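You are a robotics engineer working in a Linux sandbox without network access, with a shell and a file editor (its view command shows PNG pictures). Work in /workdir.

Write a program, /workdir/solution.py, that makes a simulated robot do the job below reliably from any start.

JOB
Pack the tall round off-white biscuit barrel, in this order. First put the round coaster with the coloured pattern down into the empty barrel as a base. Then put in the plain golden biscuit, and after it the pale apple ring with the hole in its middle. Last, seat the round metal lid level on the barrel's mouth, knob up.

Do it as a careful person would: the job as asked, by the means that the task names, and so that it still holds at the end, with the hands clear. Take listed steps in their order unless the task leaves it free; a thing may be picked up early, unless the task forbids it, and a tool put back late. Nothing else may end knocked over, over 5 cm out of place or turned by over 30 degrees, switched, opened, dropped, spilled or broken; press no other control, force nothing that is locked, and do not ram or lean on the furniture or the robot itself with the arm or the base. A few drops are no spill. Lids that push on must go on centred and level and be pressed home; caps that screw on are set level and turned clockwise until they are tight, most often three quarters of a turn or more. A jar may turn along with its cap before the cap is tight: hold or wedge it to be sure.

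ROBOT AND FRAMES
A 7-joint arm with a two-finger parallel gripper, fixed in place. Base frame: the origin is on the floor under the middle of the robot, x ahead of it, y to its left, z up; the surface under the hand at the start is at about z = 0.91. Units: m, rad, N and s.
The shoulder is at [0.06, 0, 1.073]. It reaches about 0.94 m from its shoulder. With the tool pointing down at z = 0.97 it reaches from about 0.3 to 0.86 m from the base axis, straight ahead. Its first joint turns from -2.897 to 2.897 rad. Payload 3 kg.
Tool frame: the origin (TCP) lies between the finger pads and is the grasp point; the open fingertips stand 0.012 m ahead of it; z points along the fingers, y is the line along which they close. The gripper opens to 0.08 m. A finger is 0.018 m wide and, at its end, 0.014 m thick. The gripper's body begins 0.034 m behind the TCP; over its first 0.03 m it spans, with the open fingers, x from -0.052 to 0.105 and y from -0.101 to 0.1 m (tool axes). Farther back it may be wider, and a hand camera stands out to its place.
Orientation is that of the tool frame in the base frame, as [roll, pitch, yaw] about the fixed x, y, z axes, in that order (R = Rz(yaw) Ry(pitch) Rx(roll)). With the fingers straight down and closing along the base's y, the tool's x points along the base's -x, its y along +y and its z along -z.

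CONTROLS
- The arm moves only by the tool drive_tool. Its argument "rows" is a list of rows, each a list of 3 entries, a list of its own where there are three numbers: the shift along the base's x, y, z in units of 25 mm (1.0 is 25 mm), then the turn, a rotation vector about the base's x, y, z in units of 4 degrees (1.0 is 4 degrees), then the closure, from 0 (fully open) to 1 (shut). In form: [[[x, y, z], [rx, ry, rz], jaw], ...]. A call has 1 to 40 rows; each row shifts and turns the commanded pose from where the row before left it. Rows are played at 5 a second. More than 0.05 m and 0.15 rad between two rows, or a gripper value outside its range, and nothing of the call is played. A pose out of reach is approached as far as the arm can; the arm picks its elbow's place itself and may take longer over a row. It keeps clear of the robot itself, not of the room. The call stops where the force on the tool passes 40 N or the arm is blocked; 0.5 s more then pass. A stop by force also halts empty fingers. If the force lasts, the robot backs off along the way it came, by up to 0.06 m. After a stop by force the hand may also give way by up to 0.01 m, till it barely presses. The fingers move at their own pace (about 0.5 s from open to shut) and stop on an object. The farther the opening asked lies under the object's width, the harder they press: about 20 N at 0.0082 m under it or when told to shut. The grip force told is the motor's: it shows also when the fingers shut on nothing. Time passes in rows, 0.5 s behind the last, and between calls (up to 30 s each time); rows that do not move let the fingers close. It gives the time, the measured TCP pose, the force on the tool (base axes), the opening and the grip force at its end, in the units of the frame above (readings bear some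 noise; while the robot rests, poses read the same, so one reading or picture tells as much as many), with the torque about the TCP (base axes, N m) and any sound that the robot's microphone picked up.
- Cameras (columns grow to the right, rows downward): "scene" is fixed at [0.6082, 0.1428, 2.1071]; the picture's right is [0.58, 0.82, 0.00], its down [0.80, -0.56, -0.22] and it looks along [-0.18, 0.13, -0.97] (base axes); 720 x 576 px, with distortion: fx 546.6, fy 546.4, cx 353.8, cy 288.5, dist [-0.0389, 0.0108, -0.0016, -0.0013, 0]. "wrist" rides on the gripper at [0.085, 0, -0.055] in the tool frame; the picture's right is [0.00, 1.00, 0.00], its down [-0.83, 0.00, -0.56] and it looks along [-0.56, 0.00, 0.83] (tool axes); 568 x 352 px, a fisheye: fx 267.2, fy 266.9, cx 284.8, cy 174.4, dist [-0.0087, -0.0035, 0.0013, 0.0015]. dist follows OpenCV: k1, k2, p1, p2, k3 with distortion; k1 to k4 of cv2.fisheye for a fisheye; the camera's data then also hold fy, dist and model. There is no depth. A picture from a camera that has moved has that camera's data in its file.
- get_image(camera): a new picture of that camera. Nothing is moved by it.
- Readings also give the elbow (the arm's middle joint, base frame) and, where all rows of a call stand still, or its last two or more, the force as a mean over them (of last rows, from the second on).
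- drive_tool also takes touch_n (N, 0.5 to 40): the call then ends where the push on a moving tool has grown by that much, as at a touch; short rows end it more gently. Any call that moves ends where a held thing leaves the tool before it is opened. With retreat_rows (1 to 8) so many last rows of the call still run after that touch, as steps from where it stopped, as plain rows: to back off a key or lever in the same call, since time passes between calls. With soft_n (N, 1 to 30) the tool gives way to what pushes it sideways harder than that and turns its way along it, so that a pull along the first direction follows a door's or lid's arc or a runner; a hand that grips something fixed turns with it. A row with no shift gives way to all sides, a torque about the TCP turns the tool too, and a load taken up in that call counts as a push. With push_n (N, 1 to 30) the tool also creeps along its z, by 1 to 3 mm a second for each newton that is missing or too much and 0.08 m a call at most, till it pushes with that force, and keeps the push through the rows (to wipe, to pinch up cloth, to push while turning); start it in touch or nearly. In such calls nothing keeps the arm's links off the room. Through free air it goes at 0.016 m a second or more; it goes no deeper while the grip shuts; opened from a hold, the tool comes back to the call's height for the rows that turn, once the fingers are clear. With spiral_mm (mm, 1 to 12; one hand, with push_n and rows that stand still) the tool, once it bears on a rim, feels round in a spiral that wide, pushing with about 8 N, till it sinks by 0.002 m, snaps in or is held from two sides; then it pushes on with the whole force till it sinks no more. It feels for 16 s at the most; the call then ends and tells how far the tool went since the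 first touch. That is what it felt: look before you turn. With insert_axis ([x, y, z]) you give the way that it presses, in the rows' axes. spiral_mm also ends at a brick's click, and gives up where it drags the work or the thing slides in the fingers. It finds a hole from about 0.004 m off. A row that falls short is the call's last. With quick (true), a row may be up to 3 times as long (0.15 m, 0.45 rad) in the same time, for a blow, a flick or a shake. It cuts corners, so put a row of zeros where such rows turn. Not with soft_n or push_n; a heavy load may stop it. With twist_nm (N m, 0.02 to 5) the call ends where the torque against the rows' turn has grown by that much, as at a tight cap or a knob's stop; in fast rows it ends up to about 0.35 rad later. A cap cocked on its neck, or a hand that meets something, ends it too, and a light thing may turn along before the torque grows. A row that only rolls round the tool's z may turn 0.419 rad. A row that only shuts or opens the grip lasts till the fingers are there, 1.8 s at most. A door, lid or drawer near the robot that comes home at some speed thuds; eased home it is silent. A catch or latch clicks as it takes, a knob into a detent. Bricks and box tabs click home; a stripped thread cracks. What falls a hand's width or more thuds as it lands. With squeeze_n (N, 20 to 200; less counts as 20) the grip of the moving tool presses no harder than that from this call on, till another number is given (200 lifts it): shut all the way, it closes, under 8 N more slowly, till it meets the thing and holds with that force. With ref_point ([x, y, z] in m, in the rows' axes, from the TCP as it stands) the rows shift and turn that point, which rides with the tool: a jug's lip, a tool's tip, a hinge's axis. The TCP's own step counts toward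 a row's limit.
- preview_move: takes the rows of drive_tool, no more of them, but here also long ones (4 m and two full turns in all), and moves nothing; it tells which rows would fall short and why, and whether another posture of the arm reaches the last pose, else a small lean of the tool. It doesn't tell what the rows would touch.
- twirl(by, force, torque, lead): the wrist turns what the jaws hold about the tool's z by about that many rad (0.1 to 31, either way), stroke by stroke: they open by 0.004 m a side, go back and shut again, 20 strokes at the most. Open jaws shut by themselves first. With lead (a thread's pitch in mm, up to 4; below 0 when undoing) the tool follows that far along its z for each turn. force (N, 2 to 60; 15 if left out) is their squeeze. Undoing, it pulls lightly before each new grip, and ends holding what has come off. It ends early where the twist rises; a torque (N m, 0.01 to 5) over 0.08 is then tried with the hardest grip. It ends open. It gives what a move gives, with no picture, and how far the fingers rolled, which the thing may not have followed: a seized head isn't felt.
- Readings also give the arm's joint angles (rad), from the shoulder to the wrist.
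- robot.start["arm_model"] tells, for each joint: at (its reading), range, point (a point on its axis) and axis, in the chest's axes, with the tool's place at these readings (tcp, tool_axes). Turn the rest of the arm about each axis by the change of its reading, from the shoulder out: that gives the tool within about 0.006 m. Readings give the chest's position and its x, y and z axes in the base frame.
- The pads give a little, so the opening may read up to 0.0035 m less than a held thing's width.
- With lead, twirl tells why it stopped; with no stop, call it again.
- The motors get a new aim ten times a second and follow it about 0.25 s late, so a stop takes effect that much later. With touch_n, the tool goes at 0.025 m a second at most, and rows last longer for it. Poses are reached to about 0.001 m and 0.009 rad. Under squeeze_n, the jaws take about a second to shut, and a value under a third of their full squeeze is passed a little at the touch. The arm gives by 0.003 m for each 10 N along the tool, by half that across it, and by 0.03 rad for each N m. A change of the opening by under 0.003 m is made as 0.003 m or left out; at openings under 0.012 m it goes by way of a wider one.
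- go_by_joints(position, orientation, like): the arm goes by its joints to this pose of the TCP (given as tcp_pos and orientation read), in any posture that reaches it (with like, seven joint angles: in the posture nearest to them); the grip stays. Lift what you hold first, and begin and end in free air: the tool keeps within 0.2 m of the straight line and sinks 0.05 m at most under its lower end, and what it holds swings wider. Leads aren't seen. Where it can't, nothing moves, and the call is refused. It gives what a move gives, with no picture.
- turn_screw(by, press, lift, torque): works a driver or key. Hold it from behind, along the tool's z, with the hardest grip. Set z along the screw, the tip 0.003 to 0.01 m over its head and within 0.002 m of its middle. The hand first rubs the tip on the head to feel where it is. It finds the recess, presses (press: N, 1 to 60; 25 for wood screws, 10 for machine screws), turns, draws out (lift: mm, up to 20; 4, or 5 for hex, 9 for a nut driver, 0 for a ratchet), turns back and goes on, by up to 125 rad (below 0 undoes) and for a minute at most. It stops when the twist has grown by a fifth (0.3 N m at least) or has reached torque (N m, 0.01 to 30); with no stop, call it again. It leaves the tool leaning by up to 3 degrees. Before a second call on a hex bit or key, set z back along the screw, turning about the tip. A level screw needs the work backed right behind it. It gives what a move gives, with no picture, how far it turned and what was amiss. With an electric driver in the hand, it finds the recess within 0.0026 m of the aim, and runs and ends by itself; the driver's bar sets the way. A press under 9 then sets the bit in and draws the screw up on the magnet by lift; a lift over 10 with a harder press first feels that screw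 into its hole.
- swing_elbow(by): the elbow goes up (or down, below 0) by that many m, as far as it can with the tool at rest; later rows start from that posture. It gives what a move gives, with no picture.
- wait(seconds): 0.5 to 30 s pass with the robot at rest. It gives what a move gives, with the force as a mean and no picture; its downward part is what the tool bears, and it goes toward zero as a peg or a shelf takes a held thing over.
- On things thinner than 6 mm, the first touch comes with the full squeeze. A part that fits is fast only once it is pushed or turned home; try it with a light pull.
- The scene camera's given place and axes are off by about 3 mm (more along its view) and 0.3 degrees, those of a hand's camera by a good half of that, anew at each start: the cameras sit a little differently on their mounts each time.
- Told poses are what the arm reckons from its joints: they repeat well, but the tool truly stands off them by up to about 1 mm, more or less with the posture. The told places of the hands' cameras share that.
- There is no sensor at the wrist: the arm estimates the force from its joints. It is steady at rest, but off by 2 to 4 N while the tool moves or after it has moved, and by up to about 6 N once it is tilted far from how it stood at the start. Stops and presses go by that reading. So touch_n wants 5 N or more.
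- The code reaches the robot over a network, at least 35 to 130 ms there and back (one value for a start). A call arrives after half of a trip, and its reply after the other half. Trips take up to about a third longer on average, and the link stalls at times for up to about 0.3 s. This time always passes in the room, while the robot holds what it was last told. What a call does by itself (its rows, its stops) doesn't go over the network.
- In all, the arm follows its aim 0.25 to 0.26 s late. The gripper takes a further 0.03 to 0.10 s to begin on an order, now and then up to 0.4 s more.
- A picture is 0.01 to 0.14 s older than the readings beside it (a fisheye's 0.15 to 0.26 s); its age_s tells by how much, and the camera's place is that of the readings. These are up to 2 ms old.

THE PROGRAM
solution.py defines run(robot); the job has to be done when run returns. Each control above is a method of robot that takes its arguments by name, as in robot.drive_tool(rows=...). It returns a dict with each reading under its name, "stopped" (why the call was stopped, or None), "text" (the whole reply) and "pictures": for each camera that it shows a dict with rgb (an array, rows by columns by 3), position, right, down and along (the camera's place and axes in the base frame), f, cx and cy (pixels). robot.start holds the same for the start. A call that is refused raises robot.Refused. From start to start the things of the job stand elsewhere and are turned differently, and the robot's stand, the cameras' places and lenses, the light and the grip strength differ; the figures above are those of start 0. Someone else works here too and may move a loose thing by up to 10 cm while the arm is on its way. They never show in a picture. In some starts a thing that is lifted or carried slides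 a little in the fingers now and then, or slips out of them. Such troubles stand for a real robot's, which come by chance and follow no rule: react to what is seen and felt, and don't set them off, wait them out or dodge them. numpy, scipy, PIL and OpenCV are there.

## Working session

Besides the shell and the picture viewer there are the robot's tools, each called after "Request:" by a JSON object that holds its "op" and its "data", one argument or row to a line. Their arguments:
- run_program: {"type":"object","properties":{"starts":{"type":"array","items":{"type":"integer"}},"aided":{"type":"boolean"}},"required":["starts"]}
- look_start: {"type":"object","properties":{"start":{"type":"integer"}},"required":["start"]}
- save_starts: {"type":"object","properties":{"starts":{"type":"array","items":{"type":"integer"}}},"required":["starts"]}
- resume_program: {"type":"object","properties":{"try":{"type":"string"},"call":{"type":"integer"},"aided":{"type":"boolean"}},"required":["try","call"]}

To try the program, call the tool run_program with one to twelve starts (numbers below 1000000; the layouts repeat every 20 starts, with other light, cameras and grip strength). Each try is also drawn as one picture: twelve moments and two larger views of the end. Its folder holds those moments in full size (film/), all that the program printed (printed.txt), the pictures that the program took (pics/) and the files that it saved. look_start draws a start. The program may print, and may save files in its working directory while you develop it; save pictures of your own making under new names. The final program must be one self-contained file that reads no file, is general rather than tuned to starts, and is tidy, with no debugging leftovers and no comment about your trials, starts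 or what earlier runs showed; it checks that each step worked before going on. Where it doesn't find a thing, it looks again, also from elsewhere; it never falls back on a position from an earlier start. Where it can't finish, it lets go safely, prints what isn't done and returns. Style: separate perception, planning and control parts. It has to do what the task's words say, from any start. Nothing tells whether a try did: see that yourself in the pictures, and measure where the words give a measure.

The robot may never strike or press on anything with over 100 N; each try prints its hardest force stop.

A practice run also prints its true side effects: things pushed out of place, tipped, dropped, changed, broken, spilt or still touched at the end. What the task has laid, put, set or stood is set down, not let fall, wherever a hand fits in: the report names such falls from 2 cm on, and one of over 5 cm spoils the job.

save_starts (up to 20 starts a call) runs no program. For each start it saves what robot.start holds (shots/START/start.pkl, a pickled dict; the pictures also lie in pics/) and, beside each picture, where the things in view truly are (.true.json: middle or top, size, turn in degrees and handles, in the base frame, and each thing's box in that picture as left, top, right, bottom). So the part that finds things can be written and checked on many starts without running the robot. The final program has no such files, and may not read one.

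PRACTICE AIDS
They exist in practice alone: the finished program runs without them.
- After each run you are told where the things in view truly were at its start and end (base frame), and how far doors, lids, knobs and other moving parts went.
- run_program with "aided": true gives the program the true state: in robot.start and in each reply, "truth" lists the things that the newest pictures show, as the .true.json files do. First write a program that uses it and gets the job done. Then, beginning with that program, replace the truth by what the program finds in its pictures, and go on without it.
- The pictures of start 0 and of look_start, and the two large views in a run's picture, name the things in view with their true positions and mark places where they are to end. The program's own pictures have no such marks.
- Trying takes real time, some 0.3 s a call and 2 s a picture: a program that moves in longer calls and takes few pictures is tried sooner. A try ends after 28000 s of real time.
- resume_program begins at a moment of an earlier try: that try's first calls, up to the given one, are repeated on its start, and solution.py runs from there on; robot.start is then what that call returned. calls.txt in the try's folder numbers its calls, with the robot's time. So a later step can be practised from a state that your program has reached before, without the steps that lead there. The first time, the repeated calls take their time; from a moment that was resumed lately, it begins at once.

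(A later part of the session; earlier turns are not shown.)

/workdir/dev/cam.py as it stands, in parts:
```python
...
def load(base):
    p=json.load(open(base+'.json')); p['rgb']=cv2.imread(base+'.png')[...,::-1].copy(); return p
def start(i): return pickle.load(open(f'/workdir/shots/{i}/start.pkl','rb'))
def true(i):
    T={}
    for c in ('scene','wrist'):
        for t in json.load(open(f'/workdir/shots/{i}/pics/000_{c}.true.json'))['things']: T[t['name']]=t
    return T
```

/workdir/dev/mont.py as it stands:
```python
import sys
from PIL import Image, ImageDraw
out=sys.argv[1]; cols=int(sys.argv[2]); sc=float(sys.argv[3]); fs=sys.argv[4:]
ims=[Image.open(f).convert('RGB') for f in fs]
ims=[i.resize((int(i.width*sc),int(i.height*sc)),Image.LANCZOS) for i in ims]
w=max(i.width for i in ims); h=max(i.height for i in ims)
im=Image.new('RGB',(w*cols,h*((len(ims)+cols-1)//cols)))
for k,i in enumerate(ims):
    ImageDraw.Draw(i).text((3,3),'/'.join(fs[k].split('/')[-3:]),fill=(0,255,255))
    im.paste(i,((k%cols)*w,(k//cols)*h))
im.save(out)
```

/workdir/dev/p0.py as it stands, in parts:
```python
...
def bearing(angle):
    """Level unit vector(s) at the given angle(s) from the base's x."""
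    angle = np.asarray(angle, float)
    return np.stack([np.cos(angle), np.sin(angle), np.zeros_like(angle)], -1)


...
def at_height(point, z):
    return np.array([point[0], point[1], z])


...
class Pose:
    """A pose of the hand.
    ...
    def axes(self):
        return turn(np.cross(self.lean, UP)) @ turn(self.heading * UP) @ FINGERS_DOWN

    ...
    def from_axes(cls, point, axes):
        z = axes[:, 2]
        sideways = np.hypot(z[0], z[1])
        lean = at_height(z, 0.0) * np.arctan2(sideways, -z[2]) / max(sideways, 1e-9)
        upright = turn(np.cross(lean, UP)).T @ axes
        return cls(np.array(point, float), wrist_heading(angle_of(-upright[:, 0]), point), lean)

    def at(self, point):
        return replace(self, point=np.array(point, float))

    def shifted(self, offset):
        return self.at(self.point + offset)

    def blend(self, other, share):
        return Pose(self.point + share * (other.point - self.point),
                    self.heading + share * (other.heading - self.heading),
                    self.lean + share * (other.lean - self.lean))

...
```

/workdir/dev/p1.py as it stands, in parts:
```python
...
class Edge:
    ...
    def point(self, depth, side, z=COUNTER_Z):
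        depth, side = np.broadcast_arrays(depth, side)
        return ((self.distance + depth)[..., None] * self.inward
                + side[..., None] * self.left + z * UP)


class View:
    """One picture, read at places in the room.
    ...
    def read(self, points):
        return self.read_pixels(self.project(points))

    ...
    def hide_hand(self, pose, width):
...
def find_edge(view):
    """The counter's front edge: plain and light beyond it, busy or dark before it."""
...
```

View /tmp/m.png

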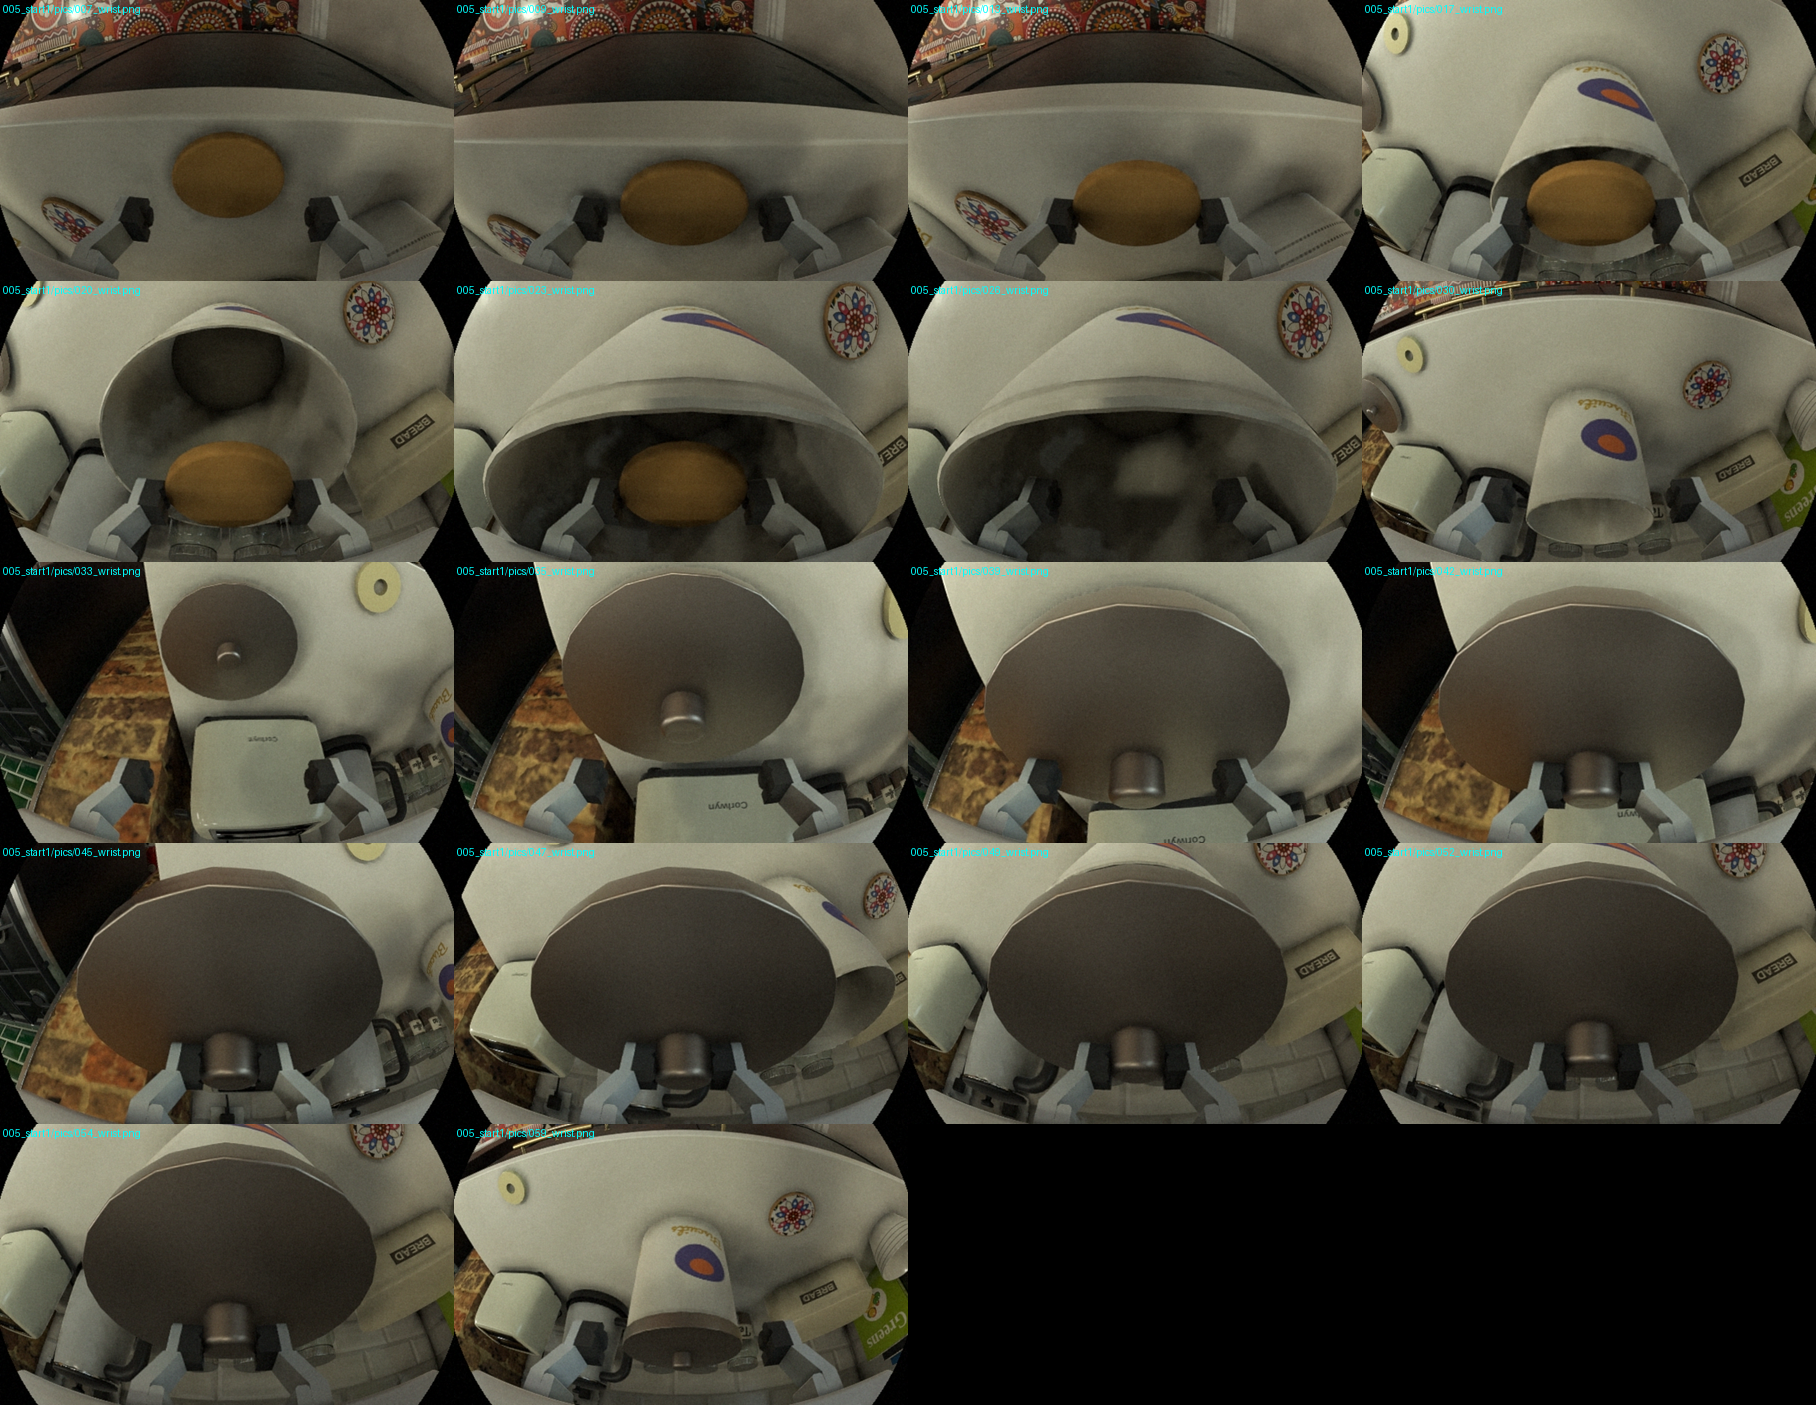

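```bash
cd /workdir/dev; cat > l1.py <<'E'
import pickle,numpy as np
from cam import *
E=pickle.load(open('edges.pkl','rb'))
for i in range(20):
    T=true(i); a,d=E[i]; n=np.array([np.cos(a),np.sin(a)]); t=np.array([-n[1],n[0]])
    s=start(i)
    print(i,'%3.0f %.3f'%(np.degrees(a),d),'|',' | '.join('%s %.2f %+.2f'%(k,np.array(T[m]['centre'][:2])@n-d,np.array(T[m]['centre'][:2])@t) for k,m in (('K','biscuit barrel'),('C','coaster'),('B','biscuit'),('R','apple ring'),('L','biscuit barrel lid'))),'| tcp n %.2f t %.2f z %.2f'%(np.array(s['tcp_pos'][:2])@n-d,np.array(s['tcp_pos'][:2])@t,s['tcp_pos'][2]),s['orientation'],s['chest position'][2])
print(start(1)['arm_model'])
print(start(1).keys())
E
python3 l1.py; cd ..; python3 dev/mont.py /tmp/m.png 4 0.65 $(for i in 2 3 4 5 6 7 8 9 10 11 12 13; do echo shots/$i/pics/000_scene.png; done)
```

```text
0  45 0.477 | K 0.19 +0.00 | C 0.08 +0.18 | B 0.15 +0.29 | R 0.04 -0.27 | L 0.11 -0.44 | tcp n 0.00 t -0.16 z 1.39 [3.14, 0.002, 3.14] 1.073
1   0 0.484 | K 0.20 +0.01 | C 0.12 +0.21 | B 0.04 +0.36 | R 0.04 -0.29 | L 0.13 -0.47 | tcp n -0.06 t -0.03 z 1.36 [3.142, 0.0, 3.141] 1.073
2  45 0.485 | K 0.10 -0.06 | C 0.06 +0.16 | B 0.07 +0.28 | R 0.03 -0.21 | L 0.11 -0.41 | tcp n -0.06 t -0.18 z 1.33 [3.142, 0.0, -3.14] 1.0728
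3  45 0.527 | K 0.15 +0.01 | C 0.07 +0.17 | B 0.07 +0.32 | R 0.17 -0.21 | L 0.08 -0.38 | tcp n -0.03 t -0.03 z 1.33 [-3.138, -0.002, 3.142] 1.073
4   0 0.479 | K 0.18 -0.10 | C 0.06 +0.14 | B 0.13 +0.27 | R 0.22 -0.23 | L 0.07 -0.51 | tcp n -0.10 t 0.29 z 1.33 [3.141, 0.0, 3.141] 1.073
5  45 0.532 | K 0.17 -0.00 | C 0.07 +0.18 | B 0.10 +0.29 | R 0.04 -0.17 | L 0.13 -0.43 | tcp n -0.09 t -0.08 z 1.38 [3.142, 0.0, 3.14] 1.0731
6  45 0.527 | K 0.17 -0.07 | C 0.09 +0.14 | B 0.12 +0.25 | R 0.10 -0.24 | L 0.13 -0.50 | tcp n -0.11 t 0.14 z 1.36 [-3.141, -0.002, 3.141] 1.0731
7  45 0.579 | K 0.12 -0.17 | C 0.04 +0.11 | B 0.04 +0.22 | R 0.04 -0.00 | L 0.13 -0.57 | tcp n -0.07 t 0.16 z 1.31 [-3.142, 0.0, -3.141] 1.0729
8  45 0.532 | K 0.23 +0.06 | C 0.05 +0.06 | B 0.06 +0.18 | R 0.10 -0.12 | L 0.11 -0.37 | tcp n -0.02 t -0.05 z 1.31 [3.136, -0.002, 3.138] 1.0729
9  45 0.475 | K 0.22 +0.07 | C 0.13 +0.24 | B 0.05 +0.37 | R 0.21 -0.10 | L 0.11 -0.30 | tcp n -0.04 t 0.12 z 1.36 [3.141, 0.0, -3.141] 1.0731
10  45 0.477 | K 0.24 +0.02 | C 0.07 +0.08 | B 0.03 +0.29 | R 0.05 -0.13 | L 0.11 -0.31 | tcp n -0.09 t 0.06 z 1.38 [3.142, 0.0, 3.142] 1.0728
11  44 0.534 | K 0.11 -0.03 | C 0.09 +0.14 | B 0.05 +0.27 | R 0.20 -0.28 | L 0.13 -0.51 | tcp n -0.11 t -0.00 z 1.39 [-3.141, 0.0, 3.14] 1.0729
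12  45 0.531 | K 0.10 +0.05 | C 0.07 +0.25 | B 0.07 +0.36 | R 0.21 -0.14 | L 0.11 -0.30 | tcp n -0.09 t -0.21 z 1.37 [3.142, 0.0, -3.141] 1.073
13   0 0.529 | K 0.19 +0.05 | C 0.07 +0.23 | B 0.05 +0.37 | R 0.21 -0.14 | L 0.15 -0.29 | tcp n -0.10 t -0.32 z 1.37 [-3.142, -0.002, 3.142] 1.0732
14  -0 0.534 | K 0.21 -0.03 | C 0.06 +0.20 | B 0.06 +0.03 | R 0.07 -0.22 | L 0.13 -0.53 | tcp n 0.01 t -0.10 z 1.37 [3.141, 0.0, 3.141] 1.073
15  45 0.529 | K 0.15 +0.02 | C 0.14 +0.25 | B 0.10 +0.37 | R 0.13 -0.16 | L 0.10 -0.32 | tcp n -0.06 t 0.14 z 1.39 [3.142, 0.0, -3.141] 1.073
16  45 0.527 | K 0.13 -0.02 | C 0.04 +0.20 | B 0.14 +0.32 | R 0.04 -0.18 | L 0.13 -0.38 | tcp n -0.07 t 0.01 z 1.31 [3.14, 0.0, 3.141] 1.0731
17  45 0.593 | K 0.12 +0.08 | C 0.12 +0.25 | B 0.11 +0.36 | R 0.09 -0.16 | L 0.12 -0.30 | tcp n -0.23 t 0.20 z 1.40 [3.138, 0.0, -3.138] 1.0728
18  45 0.483 | K 0.16 +0.08 | C 0.07 +0.24 | B 0.10 +0.35 | R 0.22 -0.09 | L 0.11 -0.33 | tcp n -0.08 t -0.31 z 1.34 [3.141, 0.0, 3.141] 1.0729
19  45 0.516 | K 0.08 -0.03 | C 0.09 +0.15 | B 0.15 +0.26 | R 0.06 -0.24 | L 0.11 -0.43 | tcp n -0.03 t 0.02 z 1.40 [-3.14, 0.0, 3.14] 1.073
{'at': [0.00122, -0.47525, -0.05184, 1.79664, -0.02513, 1.81933, -0.05027], 'range': [[-2.86234, 2.86234], [-1.72788, 1.72788], [-2.86234, 2.86234], [0.10472, 3.03687], [-2.86234, 2.86234], [-0.57596, 3.12414], [-3.64774, 2.07694]], 'point': [[0.06, 0.0, 0.0], [0.06, 0.0, 0.0], [-0.0846, -0.0002, 0.281], [-0.0113, -0.0044, 0.3187], [0.34, -0.0243, 0.4931], [0.34, -0.0243, 0.4931], [0.4279, -0.0289, 0.3862]], 'axis': [[0.0, 0.0, 1.0], [-0.0012, 1.0, 0.0], [-0.4576, -0.0005, 0.8892], [0.0449, 0.9987, 0.0237], [0.968, -0.0494, 0.2462], [0.0511, 0.9987, -0.0006], [0.0002, -0.0006, -1.0]], 'slides': [False, False, False, False, False, False, False],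 'tcp': [0.4279, -0.0289, 0.2862], 'tool_axes': [[-1.0, 0.0009, -0.0002], [0.0009, 1.0, -0.0006], [0.0002, -0.0006, -1.0]]}
dict_keys(['stopped', 'text', 'time_s', 'tcp_pos', 'orientation', 'force', 'torque', 'width', 'gripper_force', 'joint angles', 'elbow', 'chest position', 'chest axes', 'pictures', 'arm_model'])
```

View /tmp/m.png

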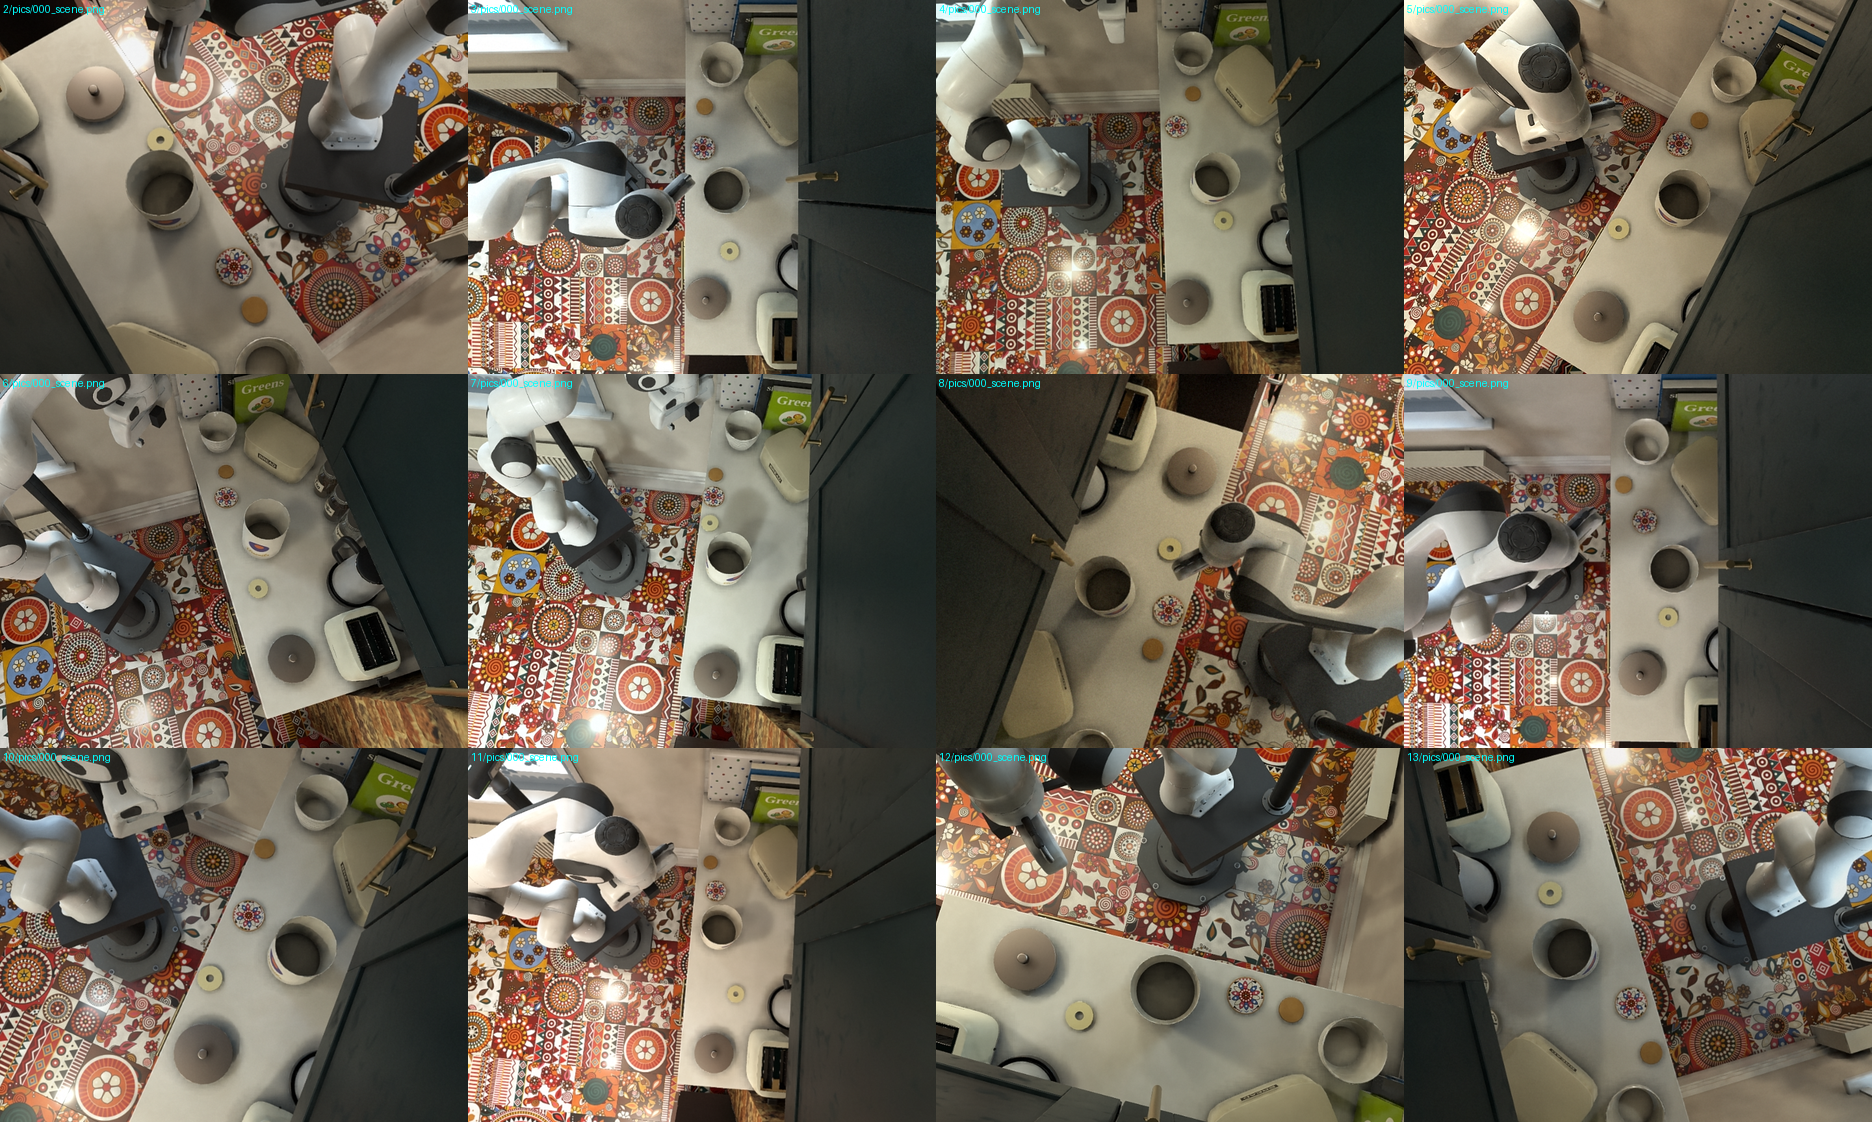

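```bash
cd /workdir/dev; cat > e6.py <<'E'
def run(robot):
    s=robot.start
    p0=Pose.from_axes(s['tcp_pos'],Rotation.from_euler('xyz',s['orientation']).as_matrix())
    e=find_edge(View(s['pictures']['scene']))
    print(e)
    def rows(path):
        return [[((b.point-a.point)/0.025).tolist(),(Rotation.from_matrix(b.axes@a.axes.T).as_rotvec()/np.radians(4)).tolist(),0.5] for a,b in zip(path,path[1:])]
    first=True
    for t in (-0.1,0.0,0.06,0.12,0.2,0.35):
        for g in (20,35,50):
            h=e.angle+np.radians(90-g); d=bearing(e.angle-np.radians(g))
            P=Pose(np.zeros(3),h,d*(np.pi/2-0.05))
            P=P.at(e.point(0.013,t,0.917)-0.036*d+0.010*P.axes[:,0])
            pre=P.shifted(-0.05*d); hi=pre.at(at_height(pre.point,1.125))
            dn=Pose(hi.point,h,np.zeros(3))
            lift=P.at(at_height(P.point,1.19))
            car=Pose(e.point(0.05,t,1.19),e.angle+np.pi/2,e.inward*0.44)
            path=[p0,dn,dn.blend(hi,0.5),hi,pre,P,lift,lift.blend(car,0.5),car]
            r=robot.preview_move(rows=rows(path))
            if first: print(r); first=False
            print(t,g,r['text'][:260].replace('\n',' / '))
E
cat p0.py p1.py e6.py > ../solution.py
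cat > t3.py <<'E'
exec(open('p0.py').read()+open('p1.py').read())
from cam import load
out=[]
for f,w in (('007',0.08),('013',0.0604),('042',0.025),('033',0.0794)):
    p=load('../runs/005_start1/pics/%s_wrist'%f); v=View(p)
    A=np.array([[0,1,0],[-0.83,0,-0.56],[-0.56,0,0.83]]); u,_,vt=np.linalg.svd(A); A=u@vt
    R=v.axes.T@A; P=Pose.from_axes(v.position-R@[0.085,0,-0.055],R)
    v.hide_hand(P,w)
    im=p['rgb'].copy(); im[v.clear==0]=im[v.clear==0]*0.7+np.array([0,70,0]); out.append(im)
cv2.imwrite('/tmp/m.png',cv2.resize(np.vstack([np.hstack(out[:2]),np.hstack(out[2:])]),None,fx=1.5,fy=1.5)[...,::-1])
E
python3 t3.py
```

```text
(no output)
```

View /tmp/m.png

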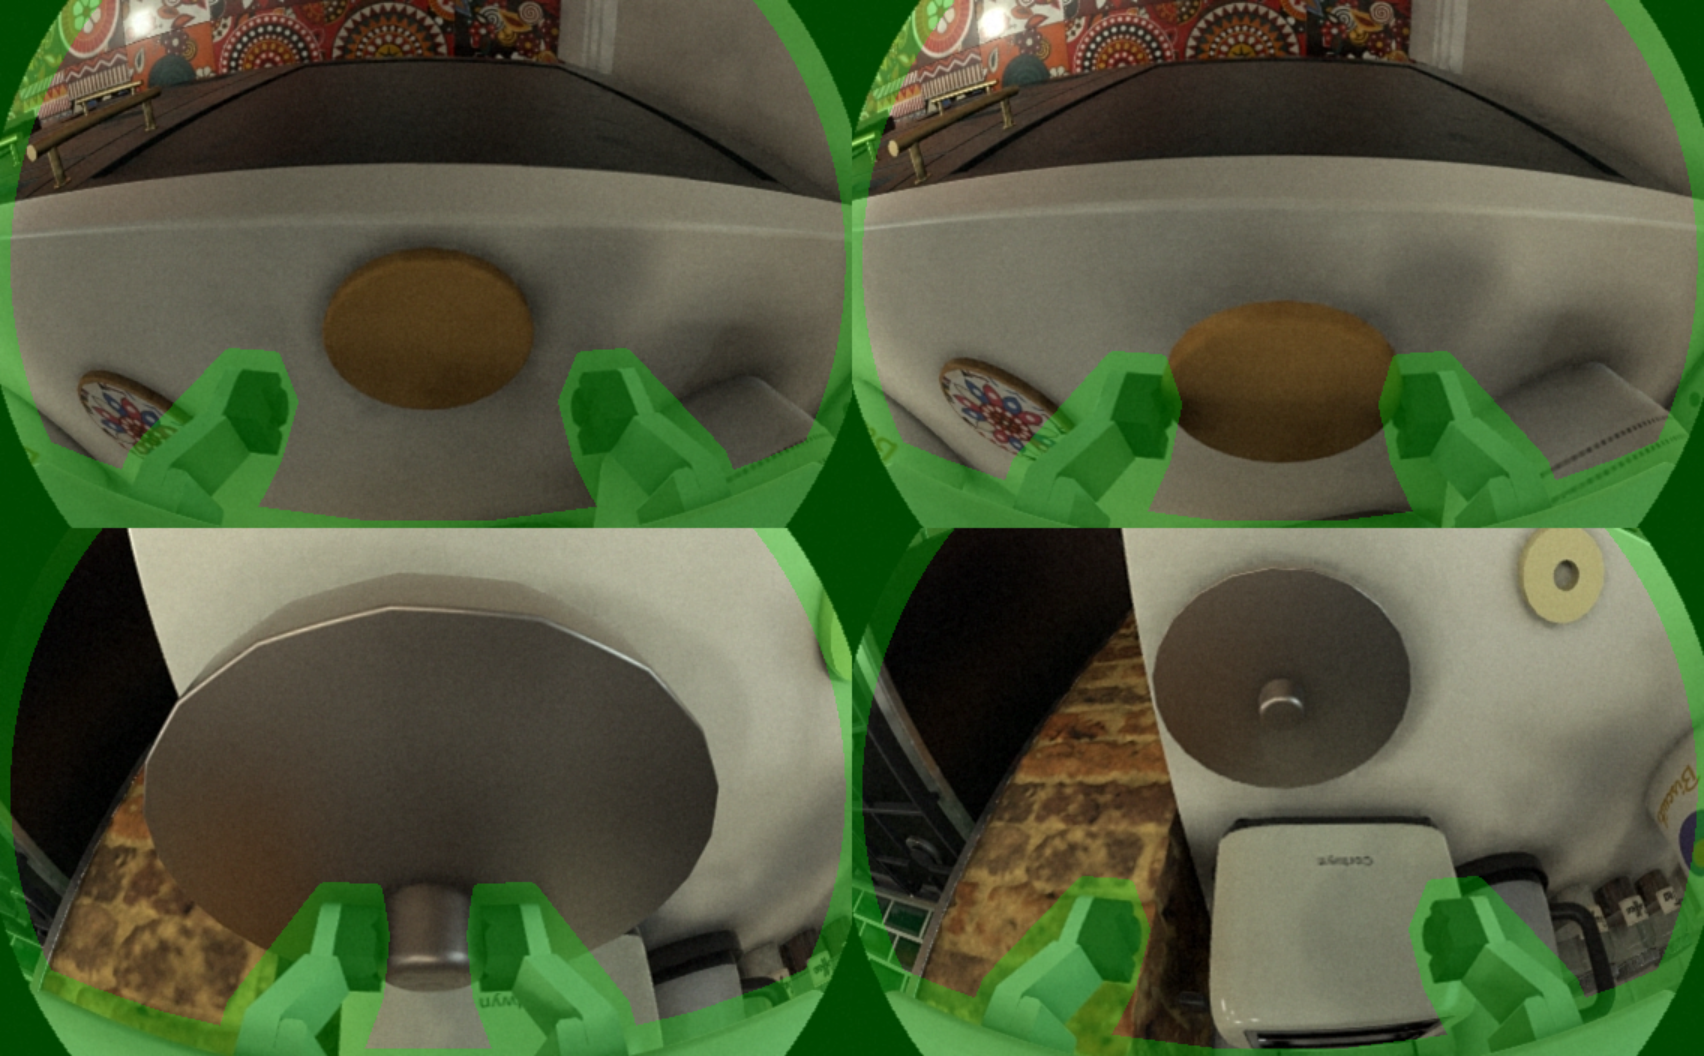

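Request:
{"op": "run_program", "data": {
  "starts": [4,10]
}}

```text
start 4: the program ran to its end; ended at 2 s after 18 calls; force stops 0; side effects: none; picture: runs/011_start4/film.png
truly, at the start (base frame, m): coaster middle [0.542, 0.135, 0.913], turned -40.0 degrees; biscuit barrel middle [0.657, -0.095, 1.0], turned 12.0 degrees; biscuit middle [0.611, 0.267, 0.914], turned 136.0 degrees; apple ring middle [0.699, -0.231, 0.914], turned 88.0 degrees; biscuit barrel lid middle [0.55, -0.51, 0.934], turned 97.0 degrees
truly, at the end (base frame, m): coaster middle [0.542, 0.135, 0.913], turned -40.0 degrees; biscuit barrel middle [0.657, -0.095, 1.0], turned 12.0 degrees; biscuit middle [0.611, 0.267, 0.914], turned 136.0 degrees; apple ring middle [0.699, -0.231, 0.914], turned 88.0 degrees; biscuit barrel lid middle [0.55, -0.51, 0.934], turned 97.0 degrees
Edge(angle=np.float64(-0.0015422514548267918), distance=0.4753711013964599)
{'stopped': None, 'text': "would fall short: row 3, 4, 5, 6 (row 3: the arm would meet the robot's body; short by 0.0 m and 0.576 rad; another posture of the arm reaches the last pose)", 'would fall short': "row 3, 4, 5, 6 (row 3: the arm would meet the robot's body; short by 0.0 m and 0.576 rad; another posture of the arm reaches the last pose)", 'pictures': {}}
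-0.1 20 would fall short: row 3, 4, 5, 6 (row 3: the arm would meet the robot's body; short by 0.0 m and 0.576 rad; another posture of the arm reaches the last pose)
-0.1 35 would fall short: row 3, 4, 6, 8 (row 3: joint 4 at its end (1 is at the shoulder); short by 0.001 m and 0.384 rad; another posture of the arm reaches the last pose)
-0.1 50 every row is in reach
0.0 20 would fall short: row 3, 4, 5, 6 (row 3: joint 4 at its end (1 is at the shoulder); short by 0.001 m and 0.524 rad; another posture of the arm reaches the last pose)
0.0 35 would fall short: row 4, 5, 6 (row 4: the arm would meet the robot's body; short by 0.208 m and 0.035 rad; another posture of the arm reaches the last pose)
0.0 50 every row is in reach
0.06 20 would fall short: row 3, 4 (row 3: joint 4 at its end (1 is at the shoulder); short by 0.001 m and 0.314 rad; another posture of the arm reaches the last pose)
0.06 35 every row is in reach
0.06 50 every row is in reach
0.12 20 every row is in reach
0.12 35 every row is in reach
0.12 50 every row is in reach
0.2 20 every row is in reach
0.2 35 every row is in reach
0.2 50 every row is in reach
0.35 20 every row is in reach
0.35 35 every row is in reach
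0.35 50 every row is in reach

start 10: the program ran to its end; ended at 2 s after 18 calls; force stops 0; side effects: none; picture: runs/011_start10/film.png
truly, at the start (base frame, m): coaster middle [0.333, 0.443, 0.913], turned 59.0 degrees; biscuit barrel middle [0.492, 0.515, 1.0], turned -118.0 degrees; biscuit middle [0.161, 0.564, 0.914], turned 139.0 degrees; apple ring middle [0.459, 0.278, 0.914], turned -2.0 degrees; biscuit barrel lid middle [0.638, 0.191, 0.934], turned -116.0 degrees
truly, at the end (base frame, m): coaster middle [0.333, 0.443, 0.913], turned 59.0 degrees; biscuit barrel middle [0.492, 0.515, 1.0], turned -118.0 degrees; biscuit middle [0.161, 0.564, 0.914], turned 139.0 degrees; apple ring middle [0.459, 0.278, 0.914], turned -2.0 degrees; biscuit barrel lid middle [0.638, 0.191, 0.934], turned -116.0 degrees
Edge(angle=np.float64(0.7842421603300443), distance=0.4742833336953579)
{'stopped': None, 'text': "would fall short: row 4, 5, 6, 8 (row 4: the arm would meet the robot's body; short by 0.174 m and 0.0 rad; another posture of the arm reaches the last pose)", 'would fall short': "row 4, 5, 6, 8 (row 4: the arm would meet the robot's body; short by 0.174 m and 0.0 rad; another posture of the arm reaches the last pose)", 'pictures': {}}
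-0.1 20 would fall short: row 4, 5, 6, 8 (row 4: the arm would meet the robot's body; short by 0.174 m and 0.0 rad; another posture of the arm reaches the last pose)
-0.1 35 would fall short: row 4, 7 (row 4: the arm would meet the robot's body; short by 0.169 m and 0.0 rad; another posture of the arm reaches the last pose)
-0.1 50 every row is in reach
0.0 20 would fall short: row 4, 7, 8 (row 4: the arm would meet the robot's body; short by 0.148 m and 0.0 rad; another posture of the arm reaches the last pose)
0.0 35 every row is in reach
0.0 50 every row is in reach
0.06 20 every row is in reach
0.06 35 every row is in reach
0.06 50 every row is in reach
0.12 20 every row is in reach
0.12 35 every row is in reach
0.12 50 every row is in reach
0.2 20 every row is in reach
0.2 35 every row is in reach
0.2 50 every row is in reach
0.35 20 every row is in reach
0.35 35 every row is in reach
0.35 50 every row is in reach
```

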